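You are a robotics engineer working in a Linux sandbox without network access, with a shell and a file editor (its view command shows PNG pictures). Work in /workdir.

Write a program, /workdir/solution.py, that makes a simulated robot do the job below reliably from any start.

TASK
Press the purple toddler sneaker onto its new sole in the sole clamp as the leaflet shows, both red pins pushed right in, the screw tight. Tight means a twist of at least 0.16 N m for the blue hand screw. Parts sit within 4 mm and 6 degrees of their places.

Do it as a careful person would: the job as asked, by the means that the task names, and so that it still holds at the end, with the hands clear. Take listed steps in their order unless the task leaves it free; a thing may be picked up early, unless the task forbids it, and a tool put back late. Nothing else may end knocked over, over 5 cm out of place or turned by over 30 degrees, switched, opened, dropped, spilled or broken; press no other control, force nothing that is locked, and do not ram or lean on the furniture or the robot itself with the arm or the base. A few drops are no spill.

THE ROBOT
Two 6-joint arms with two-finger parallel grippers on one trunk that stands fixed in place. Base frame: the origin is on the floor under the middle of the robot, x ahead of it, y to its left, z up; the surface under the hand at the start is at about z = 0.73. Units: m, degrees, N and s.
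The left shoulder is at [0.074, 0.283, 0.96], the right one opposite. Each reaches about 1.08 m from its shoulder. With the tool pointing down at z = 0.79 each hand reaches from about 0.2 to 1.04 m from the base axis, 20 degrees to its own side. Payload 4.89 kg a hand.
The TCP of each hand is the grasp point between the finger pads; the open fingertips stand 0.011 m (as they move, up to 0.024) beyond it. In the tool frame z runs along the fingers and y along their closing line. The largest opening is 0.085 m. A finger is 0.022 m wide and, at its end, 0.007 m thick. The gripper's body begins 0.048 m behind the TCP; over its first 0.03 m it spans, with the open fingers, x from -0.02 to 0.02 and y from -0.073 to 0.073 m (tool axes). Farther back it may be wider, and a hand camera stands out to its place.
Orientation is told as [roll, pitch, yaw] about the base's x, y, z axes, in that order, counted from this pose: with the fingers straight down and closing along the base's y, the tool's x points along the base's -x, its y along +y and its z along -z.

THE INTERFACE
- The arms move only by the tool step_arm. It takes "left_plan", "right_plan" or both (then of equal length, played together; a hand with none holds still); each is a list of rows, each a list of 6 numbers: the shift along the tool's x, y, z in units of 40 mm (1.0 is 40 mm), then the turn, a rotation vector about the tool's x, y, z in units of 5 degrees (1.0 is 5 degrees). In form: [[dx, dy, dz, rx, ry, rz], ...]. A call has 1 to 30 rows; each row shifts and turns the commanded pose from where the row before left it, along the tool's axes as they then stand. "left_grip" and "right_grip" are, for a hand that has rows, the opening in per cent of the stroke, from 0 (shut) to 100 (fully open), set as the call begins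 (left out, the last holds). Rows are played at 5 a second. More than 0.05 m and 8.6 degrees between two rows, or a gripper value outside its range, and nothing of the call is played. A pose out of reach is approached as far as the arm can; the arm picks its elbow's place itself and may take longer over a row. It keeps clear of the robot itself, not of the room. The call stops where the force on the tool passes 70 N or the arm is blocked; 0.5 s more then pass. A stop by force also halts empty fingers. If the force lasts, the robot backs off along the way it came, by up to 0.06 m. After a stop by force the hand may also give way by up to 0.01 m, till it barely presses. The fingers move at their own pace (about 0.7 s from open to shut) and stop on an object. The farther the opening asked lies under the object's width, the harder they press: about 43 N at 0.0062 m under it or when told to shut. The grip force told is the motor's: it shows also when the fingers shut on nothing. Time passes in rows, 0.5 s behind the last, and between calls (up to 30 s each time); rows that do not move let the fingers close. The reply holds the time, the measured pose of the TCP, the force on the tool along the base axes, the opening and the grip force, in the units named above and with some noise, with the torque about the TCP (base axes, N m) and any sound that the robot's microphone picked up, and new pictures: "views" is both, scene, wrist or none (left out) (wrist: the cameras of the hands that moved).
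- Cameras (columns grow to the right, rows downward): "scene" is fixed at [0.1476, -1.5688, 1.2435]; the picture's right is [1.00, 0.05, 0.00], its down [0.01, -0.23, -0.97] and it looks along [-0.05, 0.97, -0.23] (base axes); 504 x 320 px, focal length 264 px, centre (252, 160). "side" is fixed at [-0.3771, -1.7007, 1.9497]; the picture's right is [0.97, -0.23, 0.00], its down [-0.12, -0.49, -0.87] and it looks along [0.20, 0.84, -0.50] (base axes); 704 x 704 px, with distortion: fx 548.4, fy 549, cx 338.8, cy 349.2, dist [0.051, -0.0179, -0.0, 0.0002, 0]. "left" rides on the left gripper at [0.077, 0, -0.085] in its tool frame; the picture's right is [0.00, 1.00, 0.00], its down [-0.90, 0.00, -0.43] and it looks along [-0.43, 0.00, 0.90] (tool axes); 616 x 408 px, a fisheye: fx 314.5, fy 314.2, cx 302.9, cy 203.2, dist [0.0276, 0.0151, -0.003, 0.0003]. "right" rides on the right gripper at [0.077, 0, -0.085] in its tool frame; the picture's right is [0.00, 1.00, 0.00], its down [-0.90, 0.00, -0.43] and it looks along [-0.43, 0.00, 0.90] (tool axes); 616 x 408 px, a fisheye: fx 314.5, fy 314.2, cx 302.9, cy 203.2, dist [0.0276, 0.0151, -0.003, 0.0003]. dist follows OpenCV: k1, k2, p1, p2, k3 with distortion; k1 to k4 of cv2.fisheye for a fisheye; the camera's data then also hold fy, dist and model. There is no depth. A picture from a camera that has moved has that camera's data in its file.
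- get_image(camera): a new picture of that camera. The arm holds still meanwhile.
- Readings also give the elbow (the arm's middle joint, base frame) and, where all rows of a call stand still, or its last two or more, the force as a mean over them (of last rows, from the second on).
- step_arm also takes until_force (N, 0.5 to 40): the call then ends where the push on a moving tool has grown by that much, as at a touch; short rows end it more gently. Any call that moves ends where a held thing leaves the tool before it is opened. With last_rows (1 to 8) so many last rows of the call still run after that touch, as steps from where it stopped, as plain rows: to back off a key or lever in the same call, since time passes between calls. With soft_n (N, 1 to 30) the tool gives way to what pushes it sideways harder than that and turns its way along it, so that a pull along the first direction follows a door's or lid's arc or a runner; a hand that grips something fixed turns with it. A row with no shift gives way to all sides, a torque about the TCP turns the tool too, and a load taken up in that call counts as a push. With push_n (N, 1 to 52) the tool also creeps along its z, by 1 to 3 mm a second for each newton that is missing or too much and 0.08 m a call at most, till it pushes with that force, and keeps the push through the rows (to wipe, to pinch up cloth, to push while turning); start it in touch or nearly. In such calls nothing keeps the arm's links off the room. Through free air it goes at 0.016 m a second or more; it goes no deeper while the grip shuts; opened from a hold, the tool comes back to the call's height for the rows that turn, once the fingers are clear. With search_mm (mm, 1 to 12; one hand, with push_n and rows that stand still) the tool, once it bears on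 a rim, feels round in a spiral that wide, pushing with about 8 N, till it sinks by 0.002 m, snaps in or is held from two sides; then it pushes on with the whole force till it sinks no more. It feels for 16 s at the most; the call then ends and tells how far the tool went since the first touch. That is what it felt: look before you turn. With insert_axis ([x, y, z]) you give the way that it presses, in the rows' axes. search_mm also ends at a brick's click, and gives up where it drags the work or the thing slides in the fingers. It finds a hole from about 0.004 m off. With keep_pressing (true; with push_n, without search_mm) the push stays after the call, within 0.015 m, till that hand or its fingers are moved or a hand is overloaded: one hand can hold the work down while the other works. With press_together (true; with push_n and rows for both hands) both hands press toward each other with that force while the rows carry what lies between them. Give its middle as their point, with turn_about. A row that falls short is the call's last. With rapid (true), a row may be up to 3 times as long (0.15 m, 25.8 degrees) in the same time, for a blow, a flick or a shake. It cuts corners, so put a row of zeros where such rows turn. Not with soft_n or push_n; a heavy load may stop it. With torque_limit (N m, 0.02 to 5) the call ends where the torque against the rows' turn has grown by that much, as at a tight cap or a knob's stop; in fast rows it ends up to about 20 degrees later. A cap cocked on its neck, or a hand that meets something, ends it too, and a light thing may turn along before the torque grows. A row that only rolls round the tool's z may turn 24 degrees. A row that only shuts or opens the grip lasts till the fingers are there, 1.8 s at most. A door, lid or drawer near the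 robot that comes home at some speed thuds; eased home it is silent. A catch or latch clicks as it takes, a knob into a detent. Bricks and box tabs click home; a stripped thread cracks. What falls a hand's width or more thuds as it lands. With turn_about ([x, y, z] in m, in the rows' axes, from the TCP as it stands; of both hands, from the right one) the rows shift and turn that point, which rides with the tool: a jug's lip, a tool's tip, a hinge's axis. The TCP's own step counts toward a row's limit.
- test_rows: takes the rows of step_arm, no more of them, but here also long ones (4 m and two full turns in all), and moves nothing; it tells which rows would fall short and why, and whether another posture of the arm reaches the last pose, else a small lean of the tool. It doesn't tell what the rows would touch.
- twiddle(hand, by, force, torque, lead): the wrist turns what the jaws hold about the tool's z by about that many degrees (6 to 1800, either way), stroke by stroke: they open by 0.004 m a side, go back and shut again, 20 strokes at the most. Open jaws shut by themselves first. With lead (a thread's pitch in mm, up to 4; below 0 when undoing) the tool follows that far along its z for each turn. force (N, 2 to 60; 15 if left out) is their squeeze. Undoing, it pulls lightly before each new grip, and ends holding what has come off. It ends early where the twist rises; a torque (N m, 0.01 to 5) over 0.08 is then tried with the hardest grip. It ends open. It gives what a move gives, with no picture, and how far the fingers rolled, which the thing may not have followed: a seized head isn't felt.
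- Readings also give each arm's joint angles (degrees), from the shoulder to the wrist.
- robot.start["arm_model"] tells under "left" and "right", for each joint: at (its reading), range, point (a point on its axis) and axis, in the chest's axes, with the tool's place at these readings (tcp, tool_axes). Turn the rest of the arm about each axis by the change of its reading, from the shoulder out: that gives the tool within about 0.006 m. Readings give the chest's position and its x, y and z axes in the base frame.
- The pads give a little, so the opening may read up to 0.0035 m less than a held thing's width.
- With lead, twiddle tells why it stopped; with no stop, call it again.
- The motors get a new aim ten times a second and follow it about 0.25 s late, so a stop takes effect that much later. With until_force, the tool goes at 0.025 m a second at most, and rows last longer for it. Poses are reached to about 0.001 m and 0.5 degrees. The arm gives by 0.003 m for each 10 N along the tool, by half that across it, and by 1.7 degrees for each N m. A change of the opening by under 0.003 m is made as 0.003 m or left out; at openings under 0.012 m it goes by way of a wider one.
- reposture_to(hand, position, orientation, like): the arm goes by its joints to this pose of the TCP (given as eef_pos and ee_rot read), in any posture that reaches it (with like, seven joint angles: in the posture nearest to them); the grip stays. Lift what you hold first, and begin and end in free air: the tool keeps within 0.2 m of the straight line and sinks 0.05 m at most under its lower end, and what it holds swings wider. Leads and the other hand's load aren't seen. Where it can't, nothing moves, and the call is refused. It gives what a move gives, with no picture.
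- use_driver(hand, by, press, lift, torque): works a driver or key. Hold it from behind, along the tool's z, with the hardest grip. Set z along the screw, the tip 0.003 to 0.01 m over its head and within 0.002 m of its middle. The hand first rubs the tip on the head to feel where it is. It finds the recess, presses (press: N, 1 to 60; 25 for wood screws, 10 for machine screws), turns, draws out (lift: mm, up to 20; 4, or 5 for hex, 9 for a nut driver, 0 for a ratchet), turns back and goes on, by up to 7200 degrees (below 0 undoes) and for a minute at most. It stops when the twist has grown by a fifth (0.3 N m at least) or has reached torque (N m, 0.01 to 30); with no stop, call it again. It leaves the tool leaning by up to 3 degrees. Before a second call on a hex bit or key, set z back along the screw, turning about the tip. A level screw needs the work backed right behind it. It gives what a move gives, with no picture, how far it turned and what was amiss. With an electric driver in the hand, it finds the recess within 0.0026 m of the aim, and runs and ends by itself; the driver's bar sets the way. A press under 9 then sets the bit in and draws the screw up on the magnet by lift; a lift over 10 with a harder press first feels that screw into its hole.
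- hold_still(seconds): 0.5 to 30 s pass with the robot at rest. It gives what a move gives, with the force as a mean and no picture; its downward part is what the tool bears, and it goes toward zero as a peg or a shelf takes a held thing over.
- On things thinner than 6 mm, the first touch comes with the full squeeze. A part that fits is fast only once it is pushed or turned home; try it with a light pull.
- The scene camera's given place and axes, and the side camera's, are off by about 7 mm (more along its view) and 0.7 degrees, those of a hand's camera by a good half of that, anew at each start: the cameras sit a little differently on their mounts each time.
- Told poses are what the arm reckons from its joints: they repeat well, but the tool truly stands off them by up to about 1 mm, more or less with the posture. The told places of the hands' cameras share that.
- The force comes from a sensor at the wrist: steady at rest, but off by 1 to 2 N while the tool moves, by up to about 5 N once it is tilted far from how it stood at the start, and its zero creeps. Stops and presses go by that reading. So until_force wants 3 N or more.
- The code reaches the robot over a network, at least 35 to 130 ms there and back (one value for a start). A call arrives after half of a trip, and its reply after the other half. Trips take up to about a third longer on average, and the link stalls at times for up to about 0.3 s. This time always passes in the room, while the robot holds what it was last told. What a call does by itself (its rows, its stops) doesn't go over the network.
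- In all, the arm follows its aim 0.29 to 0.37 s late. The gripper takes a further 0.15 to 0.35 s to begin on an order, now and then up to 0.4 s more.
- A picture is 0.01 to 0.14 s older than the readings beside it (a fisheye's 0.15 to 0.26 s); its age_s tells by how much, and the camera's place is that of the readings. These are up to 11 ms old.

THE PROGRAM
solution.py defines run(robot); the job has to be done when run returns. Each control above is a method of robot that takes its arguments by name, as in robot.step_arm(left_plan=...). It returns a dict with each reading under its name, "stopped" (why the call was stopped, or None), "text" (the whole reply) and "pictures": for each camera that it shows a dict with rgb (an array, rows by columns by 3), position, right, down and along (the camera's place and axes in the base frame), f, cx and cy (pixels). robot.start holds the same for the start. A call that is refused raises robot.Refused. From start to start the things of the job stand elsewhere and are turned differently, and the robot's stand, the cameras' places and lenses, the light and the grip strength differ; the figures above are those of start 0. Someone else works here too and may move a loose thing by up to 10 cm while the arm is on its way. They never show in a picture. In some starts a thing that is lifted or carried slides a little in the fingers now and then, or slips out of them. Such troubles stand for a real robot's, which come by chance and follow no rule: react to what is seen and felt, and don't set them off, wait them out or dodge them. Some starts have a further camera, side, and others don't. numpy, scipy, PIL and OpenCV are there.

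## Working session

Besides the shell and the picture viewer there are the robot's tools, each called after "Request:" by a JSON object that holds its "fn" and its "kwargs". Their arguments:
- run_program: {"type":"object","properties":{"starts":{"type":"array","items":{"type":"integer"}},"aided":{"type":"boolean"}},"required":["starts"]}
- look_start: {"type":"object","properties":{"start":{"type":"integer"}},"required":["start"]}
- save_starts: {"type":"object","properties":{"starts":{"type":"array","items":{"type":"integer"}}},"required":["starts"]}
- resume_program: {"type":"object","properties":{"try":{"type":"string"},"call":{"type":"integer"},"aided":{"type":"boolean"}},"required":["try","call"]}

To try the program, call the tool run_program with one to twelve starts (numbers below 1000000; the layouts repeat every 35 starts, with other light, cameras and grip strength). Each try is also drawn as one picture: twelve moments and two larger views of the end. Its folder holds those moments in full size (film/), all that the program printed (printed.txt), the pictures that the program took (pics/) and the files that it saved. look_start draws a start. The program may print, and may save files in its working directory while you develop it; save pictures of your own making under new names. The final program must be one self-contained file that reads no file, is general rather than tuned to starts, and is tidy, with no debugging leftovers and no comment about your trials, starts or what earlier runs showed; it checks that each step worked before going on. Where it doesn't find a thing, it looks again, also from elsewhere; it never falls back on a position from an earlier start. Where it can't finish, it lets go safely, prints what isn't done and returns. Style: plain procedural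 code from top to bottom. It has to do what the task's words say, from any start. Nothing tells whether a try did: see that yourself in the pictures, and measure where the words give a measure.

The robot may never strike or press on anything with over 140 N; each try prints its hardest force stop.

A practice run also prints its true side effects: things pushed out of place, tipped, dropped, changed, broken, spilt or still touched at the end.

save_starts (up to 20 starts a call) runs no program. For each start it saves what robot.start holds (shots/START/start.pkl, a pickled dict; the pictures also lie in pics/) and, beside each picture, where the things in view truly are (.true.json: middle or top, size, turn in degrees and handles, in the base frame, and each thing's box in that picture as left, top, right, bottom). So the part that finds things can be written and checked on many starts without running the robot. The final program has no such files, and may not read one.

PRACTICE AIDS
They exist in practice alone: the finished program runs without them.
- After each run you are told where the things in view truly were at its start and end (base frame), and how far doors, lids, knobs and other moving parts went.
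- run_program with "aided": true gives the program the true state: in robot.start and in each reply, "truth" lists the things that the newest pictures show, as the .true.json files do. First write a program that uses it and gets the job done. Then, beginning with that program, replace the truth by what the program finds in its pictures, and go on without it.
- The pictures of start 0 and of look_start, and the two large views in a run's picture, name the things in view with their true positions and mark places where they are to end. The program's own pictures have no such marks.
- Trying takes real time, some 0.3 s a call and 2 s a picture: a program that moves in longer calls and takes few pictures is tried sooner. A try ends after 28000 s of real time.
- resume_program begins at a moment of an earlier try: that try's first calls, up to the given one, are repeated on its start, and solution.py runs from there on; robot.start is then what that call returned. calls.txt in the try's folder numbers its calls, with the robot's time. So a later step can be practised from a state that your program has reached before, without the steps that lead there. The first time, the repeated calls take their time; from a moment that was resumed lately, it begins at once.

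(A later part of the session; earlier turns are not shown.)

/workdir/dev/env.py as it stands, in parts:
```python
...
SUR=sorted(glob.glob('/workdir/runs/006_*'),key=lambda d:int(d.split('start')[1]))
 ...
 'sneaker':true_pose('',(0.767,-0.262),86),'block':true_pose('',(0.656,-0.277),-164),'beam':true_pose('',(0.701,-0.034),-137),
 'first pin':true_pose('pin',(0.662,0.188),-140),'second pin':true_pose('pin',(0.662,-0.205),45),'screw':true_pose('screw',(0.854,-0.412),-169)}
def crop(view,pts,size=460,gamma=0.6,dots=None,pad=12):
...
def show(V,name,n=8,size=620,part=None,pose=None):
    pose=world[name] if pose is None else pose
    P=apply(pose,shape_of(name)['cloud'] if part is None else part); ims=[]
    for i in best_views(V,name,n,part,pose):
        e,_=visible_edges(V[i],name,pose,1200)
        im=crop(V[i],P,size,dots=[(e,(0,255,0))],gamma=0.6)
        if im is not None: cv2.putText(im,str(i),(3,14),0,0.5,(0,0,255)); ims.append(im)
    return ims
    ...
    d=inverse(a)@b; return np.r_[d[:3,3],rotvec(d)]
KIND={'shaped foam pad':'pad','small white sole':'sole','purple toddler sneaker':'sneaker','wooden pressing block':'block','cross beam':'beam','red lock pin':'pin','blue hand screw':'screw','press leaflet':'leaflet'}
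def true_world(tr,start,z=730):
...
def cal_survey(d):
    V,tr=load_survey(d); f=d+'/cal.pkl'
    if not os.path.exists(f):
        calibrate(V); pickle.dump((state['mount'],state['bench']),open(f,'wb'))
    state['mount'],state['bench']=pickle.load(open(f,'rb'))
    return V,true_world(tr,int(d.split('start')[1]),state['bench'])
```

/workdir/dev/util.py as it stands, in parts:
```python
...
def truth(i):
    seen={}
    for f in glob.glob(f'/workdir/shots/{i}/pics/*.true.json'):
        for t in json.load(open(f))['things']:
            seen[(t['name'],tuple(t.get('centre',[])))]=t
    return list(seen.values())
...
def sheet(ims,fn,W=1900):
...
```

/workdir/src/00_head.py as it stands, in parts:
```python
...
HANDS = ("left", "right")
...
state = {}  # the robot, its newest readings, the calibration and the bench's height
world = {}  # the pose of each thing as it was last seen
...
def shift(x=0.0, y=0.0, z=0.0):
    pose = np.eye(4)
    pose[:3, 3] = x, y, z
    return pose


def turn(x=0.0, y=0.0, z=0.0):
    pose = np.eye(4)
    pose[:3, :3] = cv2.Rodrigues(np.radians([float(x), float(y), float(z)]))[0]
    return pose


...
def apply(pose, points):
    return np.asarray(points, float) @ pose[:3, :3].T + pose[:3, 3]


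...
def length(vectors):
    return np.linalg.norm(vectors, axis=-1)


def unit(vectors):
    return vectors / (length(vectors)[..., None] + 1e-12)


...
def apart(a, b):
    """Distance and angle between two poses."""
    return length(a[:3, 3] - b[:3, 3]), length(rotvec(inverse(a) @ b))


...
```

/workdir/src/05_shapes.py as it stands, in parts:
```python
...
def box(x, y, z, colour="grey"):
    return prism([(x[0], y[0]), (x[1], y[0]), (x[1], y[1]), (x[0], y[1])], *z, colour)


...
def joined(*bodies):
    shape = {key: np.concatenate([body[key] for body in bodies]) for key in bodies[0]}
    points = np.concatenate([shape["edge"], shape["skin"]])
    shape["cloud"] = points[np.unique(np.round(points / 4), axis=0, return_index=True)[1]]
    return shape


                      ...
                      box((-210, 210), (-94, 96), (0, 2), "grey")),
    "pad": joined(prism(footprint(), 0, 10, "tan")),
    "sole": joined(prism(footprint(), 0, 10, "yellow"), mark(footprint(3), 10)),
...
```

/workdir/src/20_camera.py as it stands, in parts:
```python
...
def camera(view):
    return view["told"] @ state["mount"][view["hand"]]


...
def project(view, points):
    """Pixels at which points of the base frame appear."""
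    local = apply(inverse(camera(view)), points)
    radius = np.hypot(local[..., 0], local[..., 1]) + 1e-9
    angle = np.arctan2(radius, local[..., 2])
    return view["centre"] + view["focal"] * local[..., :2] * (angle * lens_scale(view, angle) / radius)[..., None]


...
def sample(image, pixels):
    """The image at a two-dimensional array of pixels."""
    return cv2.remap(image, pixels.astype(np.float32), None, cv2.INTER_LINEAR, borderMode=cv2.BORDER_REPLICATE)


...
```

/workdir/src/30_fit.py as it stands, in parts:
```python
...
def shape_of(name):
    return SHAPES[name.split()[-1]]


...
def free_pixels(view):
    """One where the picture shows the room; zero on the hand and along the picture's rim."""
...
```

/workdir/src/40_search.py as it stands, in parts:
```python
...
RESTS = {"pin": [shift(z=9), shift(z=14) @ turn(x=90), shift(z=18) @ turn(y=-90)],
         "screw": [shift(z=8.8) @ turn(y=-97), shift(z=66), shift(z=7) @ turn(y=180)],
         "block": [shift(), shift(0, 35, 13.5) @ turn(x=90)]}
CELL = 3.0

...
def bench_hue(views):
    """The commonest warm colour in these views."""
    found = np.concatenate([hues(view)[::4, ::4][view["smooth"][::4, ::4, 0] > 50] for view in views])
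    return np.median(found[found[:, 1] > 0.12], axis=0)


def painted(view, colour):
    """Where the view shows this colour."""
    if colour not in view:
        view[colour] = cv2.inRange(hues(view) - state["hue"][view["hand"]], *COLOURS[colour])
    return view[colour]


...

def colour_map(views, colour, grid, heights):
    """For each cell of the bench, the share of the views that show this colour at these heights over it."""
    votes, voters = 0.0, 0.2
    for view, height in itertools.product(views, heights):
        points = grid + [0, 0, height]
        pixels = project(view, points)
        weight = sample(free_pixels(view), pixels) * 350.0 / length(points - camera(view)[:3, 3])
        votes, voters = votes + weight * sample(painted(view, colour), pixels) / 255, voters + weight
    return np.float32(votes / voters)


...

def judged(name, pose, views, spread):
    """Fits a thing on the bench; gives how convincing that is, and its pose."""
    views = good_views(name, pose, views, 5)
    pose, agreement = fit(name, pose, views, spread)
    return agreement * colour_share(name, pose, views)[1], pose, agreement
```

View /workdir/v/a.png

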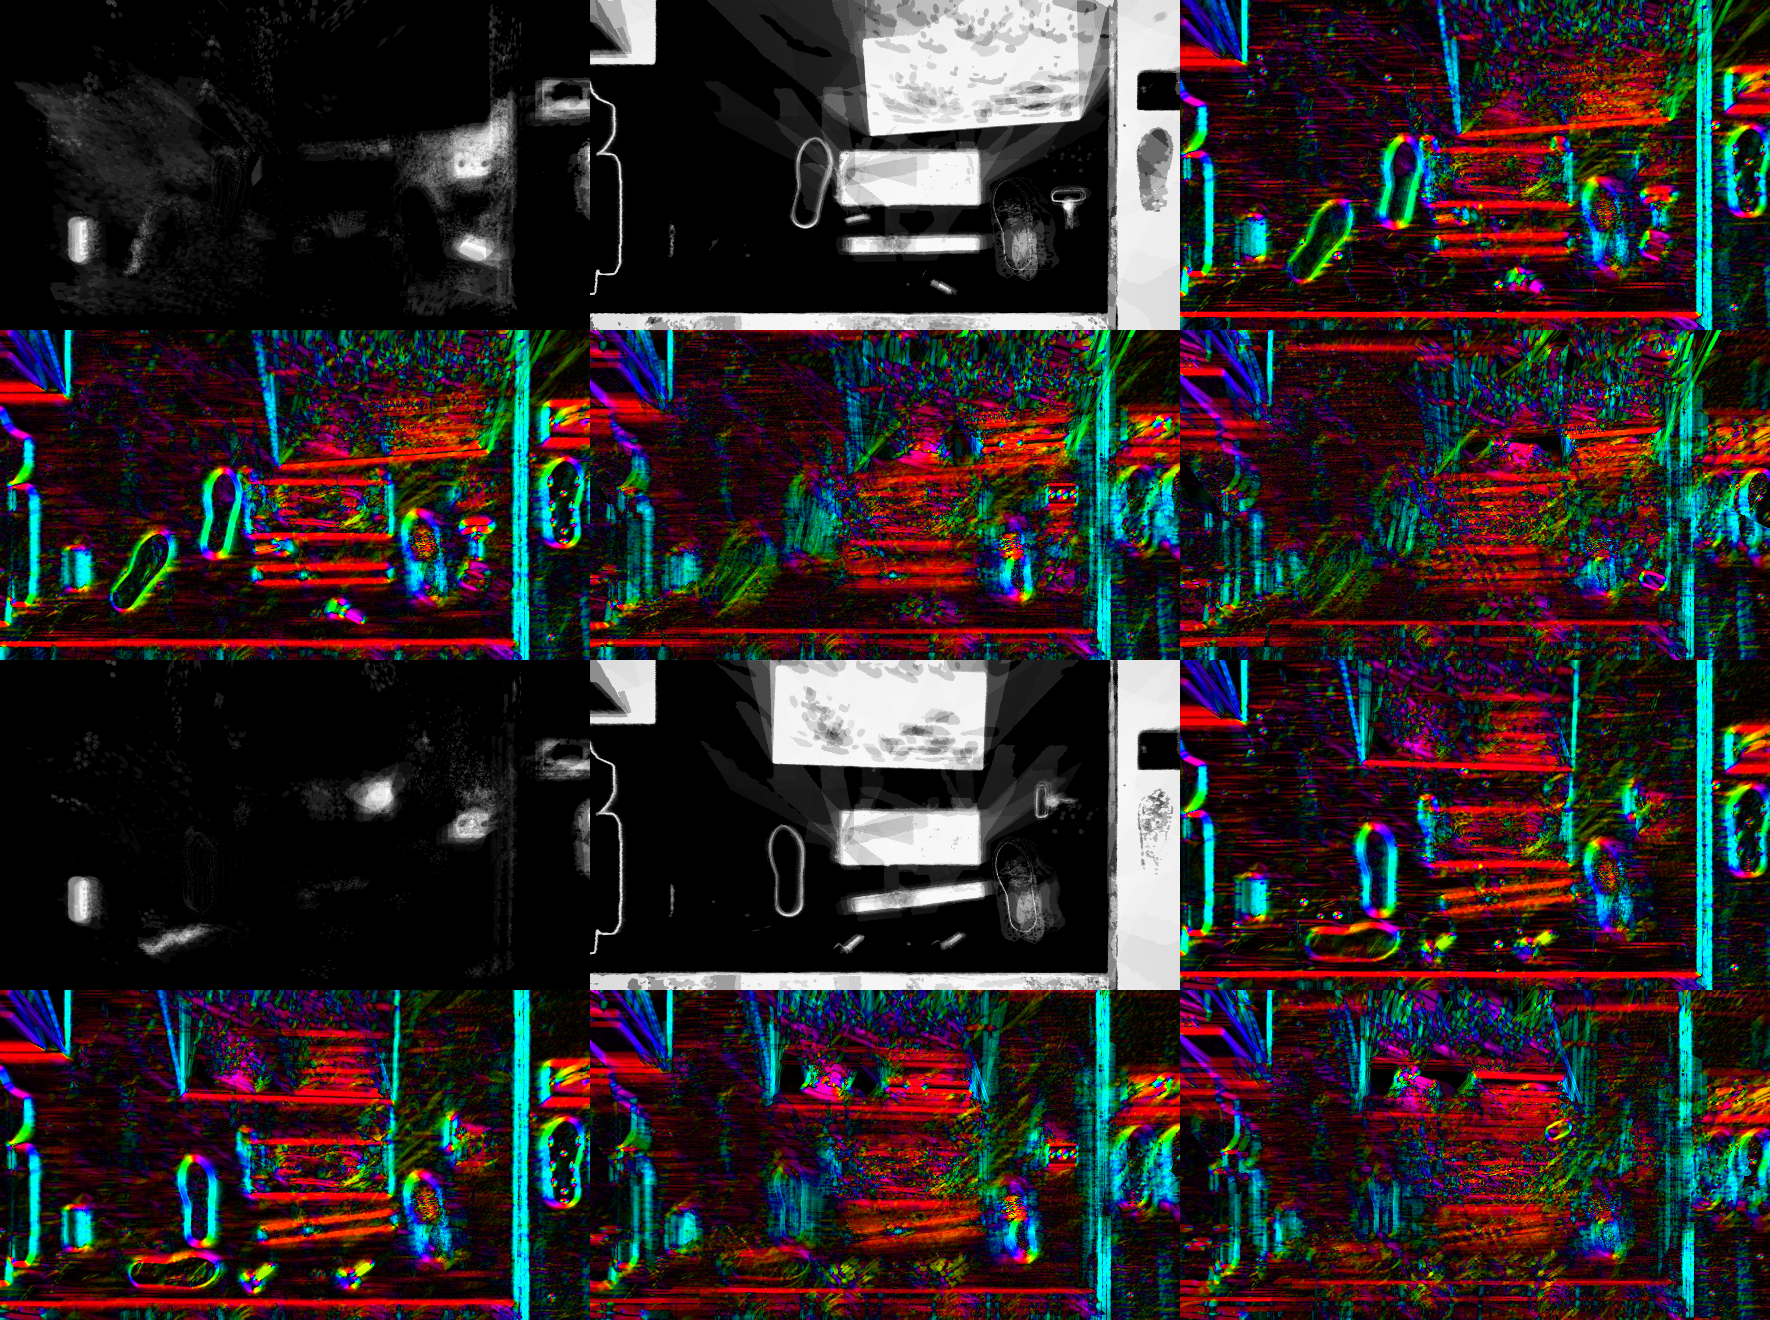

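```bash
cd /workdir && python - <<'E'
p='/workdir/src/40_search.py'; s=open(p).read()
a=s.index('def colour_map'); b=s.index('def judged')
s=s[:a]+'''def bench_map(views, points, reading):
    """The mean of what the views read at a grid of points; near views count more."""
    votes, voters = 0.0, 0.3
    for view in views:
        pixels = project(view, points)
        weight = cv2.erode(sample(free_pixels(view), pixels), None) * (350 / length(points - camera(view)[:3, 3]))
        votes, voters = votes + weight[..., None] * reading(view, pixels), voters + weight[..., None]
    return np.float32(votes / voters)


def doubled(x, y):
    """A direction at twice its angle, so that opposite ones are the same."""
    return np.stack([x * x - y * y, 2 * x * y], -1)


def edge_directions(view, pixels):
    flat = sample(cv2.GaussianBlur(view["smooth"], (0, 0), 1.0), pixels)
    hue = unit(flat)
    changes = [3.5 * change - 2.5 * hue * (change * hue).sum(-1, keepdims=True) for change in np.gradient(flat, axis=(0, 1))]
    across = doubled(*changes).sum(-2) / (length(flat)[..., None] + 40) ** 2
    return -across / (length(across)[..., None] + 0.0016)


def patch_filter(points, size):
    """A filter that answers to a patch shaped like these points from above."""
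    inside = np.zeros((2 * size + 1, 2 * size + 1), np.uint8)
    inside[tuple(np.round(points[:, :2] / CELL + size).astype(int).T)] = 1
    inside = cv2.morphologyEx(inside, cv2.MORPH_CLOSE, np.ones((5, 5), np.uint8))
    around = cv2.dilate(inside, cv2.getStructuringElement(cv2.MORPH_ELLIPSE, (11, 11))) - inside
    return (inside / inside.sum() - around / around.sum())[..., None]


def outline_filter(points, along, size):
    """A filter that answers to edges through these points."""
    directions, out = doubled(along[:, 0], along[:, 1]), np.zeros((2 * size + 1, 2 * size + 1, 2))
    np.add.at(out, tuple(np.round(points[:, :2] / CELL + size).astype(int).T), directions - 0.7 * directions.mean(0))
    return 2.5 * out / len(points)


def likely_poses(name, rest, views, area, count):
    """The places in the area where colours and outline fit the thing best."""
    shape = shape_of(name)
    grid = np.stack(np.meshgrid(*(np.arange(*span, CELL) for span in area), [state["bench"]], indexing="ij"), -1)[:, :, 0]
    skin, edge, along = apply(rest, shape["skin"]), apply(rest, shape["edge"]), shape["along"] @ rest[:3, :3].T
    top = np.median(skin[shape["normal"] @ rest[2, :3] > 0.9, 2])
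    rim = (abs(edge[:, 2] - top) < 3) & (abs(along[:, 2]) < 0.5)
    patches = {colour: skin[shape["colour"] == colour] for colour in set(shape["colour"])}
    maps = [np.mean([bench_map(views, grid + [0, 0, height], lambda view, pixels: sample(painted(view, colour), pixels)[..., None] / 255)
                     for height in set(np.minimum(np.percentile(points[:, 2], [30, 60]), top).round())], axis=0)
            for colour, points in patches.items()]
    maps = cv2.split(np.dstack(maps + [bench_map(views, grid + [0, 0, top], edge_directions)]))
    size, yaws, scores = int(length(skin[:, :2]).max() / CELL) + 8, np.arange(0, 360, 5), []
    for yaw in yaws:
        spin = turn(z=yaw)
        filters = [patch_filter(apply(spin, points), size) for points in patches.values()]
        filters = cv2.split(np.dstack(filters + [outline_filter(apply(spin, edge[rim]), apply(spin, along[rim]), size)]))
        scores.append(sum(cv2.filter2D(one, -1, other, borderType=cv2.BORDER_REPLICATE) for one, other in zip(maps, filters)))
    poses, scores = [], np.array(scores)
    for _ in range(count):
        k, i, j = np.unravel_index(scores.argmax(), scores.shape)
        if scores[k, i, j] > 0.2:
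            poses.append(shift(*grid[i, j]) @ turn(z=yaws[k]) @ rest)
        scores[np.arange(k - 8, k + 9) % len(yaws), max(i - 15, 0):i + 16, max(j - 15, 0):j + 16] = 0
    return poses


'''+s[b:]
s=s.replace('CELL = 3.0','CELL = 2.0')
open(p,'w').write(s)
p='/workdir/src/05_shapes.py'; s=open(p).read()
s=s.replace('''    "pad": joined''','''    "brush": joined(box((-43, 43), (-15, 5), (0, 22), "wood"), box((-38, 38), (5, 15), (2, 20))),
    "pad": joined''')
open(p,'w').write(s)
p='/workdir/dev/env.py'; s=open(p).read()
s=s.replace("'press leaflet':'leaflet'}","'press leaflet':'leaflet','small polishing brush':'brush'}")
open(p,'w').write(s)
E
cd dev; cat > /tmp/a.py <<'E'
exec(open('env.py').read())
for d in SUR[int(sys.argv[1])::2]:
    V,W=cal_survey(d); state['hue']={h:bench_hue([v for v in V if v['hand']==h]) for h in HANDS}
    s=d[-7:]; t=time.time()
    for name in ['clamp','leaflet','stand','sneaker','sole','pad','beam','brush','block','screw','first pin']:
        k=name.split()[-1]
        area=[(560,1220),(-500,620)]
        C=likely_poses(name,RESTS.get(k,[shift()])[0],V,area,6)
        R=[judged(name,P,V,[4,4,0,0,0,6]) for P in C]
        ok=[]
        for q,P,a in R:
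            e=min([apart(P,W[n]@S) for n in W if n.split()[-1]==k for S in ([shift(),turn(z=180)] if k in('block','stand') else [shift()])],key=sum)
            ok.append(e[0]<4 and e[1]<5)
        world[name]=max(R,key=lambda r:r[0])[1]
        s+=' | %s #%s %.2f/%.2f'%(k,ok.index(True) if any(ok) else '-',max([r[0] for r,o in zip(R,ok) if o]+[0]),max([r[0] for r,o in zip(R,ok) if not o]+[0]))
    print(s,round(time.time()-t),flush=True)
E
export OMP_NUM_THREADS=1 OPENBLAS_NUM_THREADS=1; python /tmp/a.py 0 & python /tmp/a.py 1; wait
```

```text
_start0 | clamp #0 0.41/0.32 | leaflet #0 0.35/0.28 | stand #0 0.32/0.15 | sneaker #3 0.27/0.08 | sole #0 0.49/0.24 | pad #0 0.49/0.19 | beam #0 0.42/0.30 | brush #3 0.17/0.14 | block #0 0.35/0.12 | screw #0 0.32/0.15 | pin #0 0.49/0.23 33
_start1 | clamp #0 0.43/0.33 | leaflet #1 0.38/0.38 | stand #0 0.24/0.10 | sneaker #1 0.29/0.08 | sole #0 0.52/0.25 | pad #0 0.47/0.17 | beam #0 0.54/0.40 | brush #4 0.17/0.14 | block #0 0.38/0.14 | screw #0 0.34/0.13 | pin #0 0.49/0.30 33
_start2 | clamp #0 0.42/0.34 | leaflet #0 0.39/0.41 | stand #0 0.21/0.10 | sneaker #- 0.00/0.12 | sole #0 0.51/0.24 | pad #0 0.44/0.19 | beam #0 0.43/0.33 | brush #3 0.16/0.14 | block #0 0.44/0.16 | screw #0 0.31/0.11 | pin #0 0.46/0.24 32
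_start4 | clamp #0 0.43/0.34 | leaflet #0 0.40/0.40 | stand #0 0.30/0.13 | sneaker #2 0.32/0.10 | sole #0 0.48/0.24 | pad #0 0.45/0.17 | beam #0 0.47/0.33 | brush #1 0.14/0.15 | block #0 0.38/0.13 | screw #0 0.35/0.12 | pin #0 0.45/0.23 32
_start5 | clamp #0 0.43/0.33 | leaflet #0 0.37/0.41 | stand #0 0.27/0.11 | sneaker #2 0.29/0.12 | sole #0 0.47/0.23 | pad #0 0.45/0.19 | beam #0 0.48/0.33 | brush #5 0.15/0.13 | block #0 0.39/0.03 | screw #0 0.39/0.11 | pin #0 0.49/0.34 32
_start7 | clamp #0 0.46/0.34 | leaflet #0 0.41/0.42 | stand #0 0.33/0.13 | sneaker #1 0.31/0.10 | sole #0 0.53/0.25 | pad #0 0.51/0.18 | beam #0 0.58/0.42 | brush #2 0.16/0.13 | block #0 0.38/0.00 | screw #0 0.38/0.13 | pin #0 0.50/0.27 31
start10 | clamp #0 0.44/0.33 | leaflet #0 0.40/0.43 | stand #0 0.28/0.11 | sneaker #2 0.29/0.08 | sole #0 0.54/0.24 | pad #0 0.54/0.21 | beam #0 0.53/0.40 | brush #1 0.17/0.14 | block #0 0.33/0.18 | screw #0 0.37/0.15 | pin #0 0.51/0.28 31
_start9 | clamp #0 0.42/0.32 | leaflet #0 0.40/0.40 | stand #0 0.31/0.13 | sneaker #- 0.00/0.08 | sole #0 0.45/0.24 | pad #0 0.45/0.18 | beam #0 0.45/0.33 | brush #4 0.14/0.14 | block #0 0.38/0.20 | screw #0 0.36/0.11 | pin #0 0.49/0.26 31
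start12 | clamp #0 0.43/0.31 | leaflet #0 0.42/0.39 | stand #0 0.28/0.15 | sneaker #2 0.28/0.09 | sole #0 0.44/0.25 | pad #0 0.48/0.19 | beam #0 0.45/0.32 | brush #2 0.17/0.15 | block #0 0.36/0.00 | screw #0 0.36/0.11 | pin #0 0.49/0.22 30
start15 | clamp #0 0.44/0.32 | leaflet #0 0.41/0.41 | stand #0 0.32/0.14 | sneaker #1 0.33/0.10 | sole #0 0.48/0.24 | pad #0 0.51/0.20 | beam #0 0.50/0.37 | brush #4 0.16/0.14 | block #0 0.34/0.14 | screw #0 0.39/0.13 | pin #0 0.50/0.25 31
start24 | clamp #0 0.41/0.31 | leaflet #0 0.37/0.39 | stand #0 0.19/0.09 | sneaker #1 0.30/0.11 | sole #0 0.46/0.25 | pad #0 0.47/0.20 | beam #0 0.47/0.33 | brush #4 0.16/0.13 | block #0 0.34/0.13 | screw #- 0.00/0.12 | pin #0 0.45/0.26 34
start31 | clamp #0 0.39/0.31 | leaflet #0 0.36/0.41 | stand #0 0.28/0.12 | sneaker #2 0.26/0.11 | sole #0 0.44/0.25 | pad #0 0.41/0.17 | beam #0 0.42/0.32 | brush #4 0.14/0.14 | block #0 0.33/0.11 | screw #0 0.34/0.10 | pin #0 0.49/0.23 34
```

```bash
cd /workdir/dev && cat > /tmp/b.py <<'E'
exec(open('env.py').read())
V,W=cal_survey(SUR[10]); world.update(W)
ims=show(V,'brush',3,300)+show(V,'screw',4,300)+show(V,'leaflet',2,460)
sheet(ims,'../v/a.png')
from util import truth
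from scipy.spatial import cKDTree
for i in range(35):
    W=true_world(truth(i),i); C={n:apply(P,shape_of(n)['cloud'])[:,:2] for n,P in W.items()}
    out=[]
    for a,b in itertools.combinations(C,2):
        d=cKDTree(C[a]).query(C[b])[0].min()
        if d<18 or ('brush' in (a,b) and d<40): out.append('%s-%s %.0f'%(a.split()[-1],b.split()[-1],d))
    print(i,len(W),', '.join(out))
E
python /tmp/b.py
```

```text
0 11 clamp-pin 8
1 11 stand-screw 5
2 10 clamp-block 9, stand-screw 7
3 11 clamp-beam 4, stand-screw 16
4 11 stand-sneaker 8, stand-screw 10
5 10 stand-screw 2
6 11 clamp-pin 6
7 11 clamp-beam 17
8 10 
9 11 stand-screw 15
10 11 clamp-beam 18, pad-brush 34
11 11 
12 10 
13 11 
14 10 
15 10 
16 10 
17 11 
18 10 stand-screw 1
19 10 
20 11 clamp-sole 13, clamp-pin 13
21 10 clamp-sneaker 12, stand-screw 7
22 10 clamp-block 8
23 10 clamp-sneaker 11
24 10 clamp-sole 9, stand-screw 0
25 10 clamp-sole 0, stand-sneaker 0
26 10 
27 10 
28 10 stand-screw 0
29 11 
30 10 
31 11 
32 11 stand-block 13, stand-screw 13
33 10 clamp-sneaker 9, clamp-pin 5
34 10 stand-screw 6, sneaker-screw 13
```

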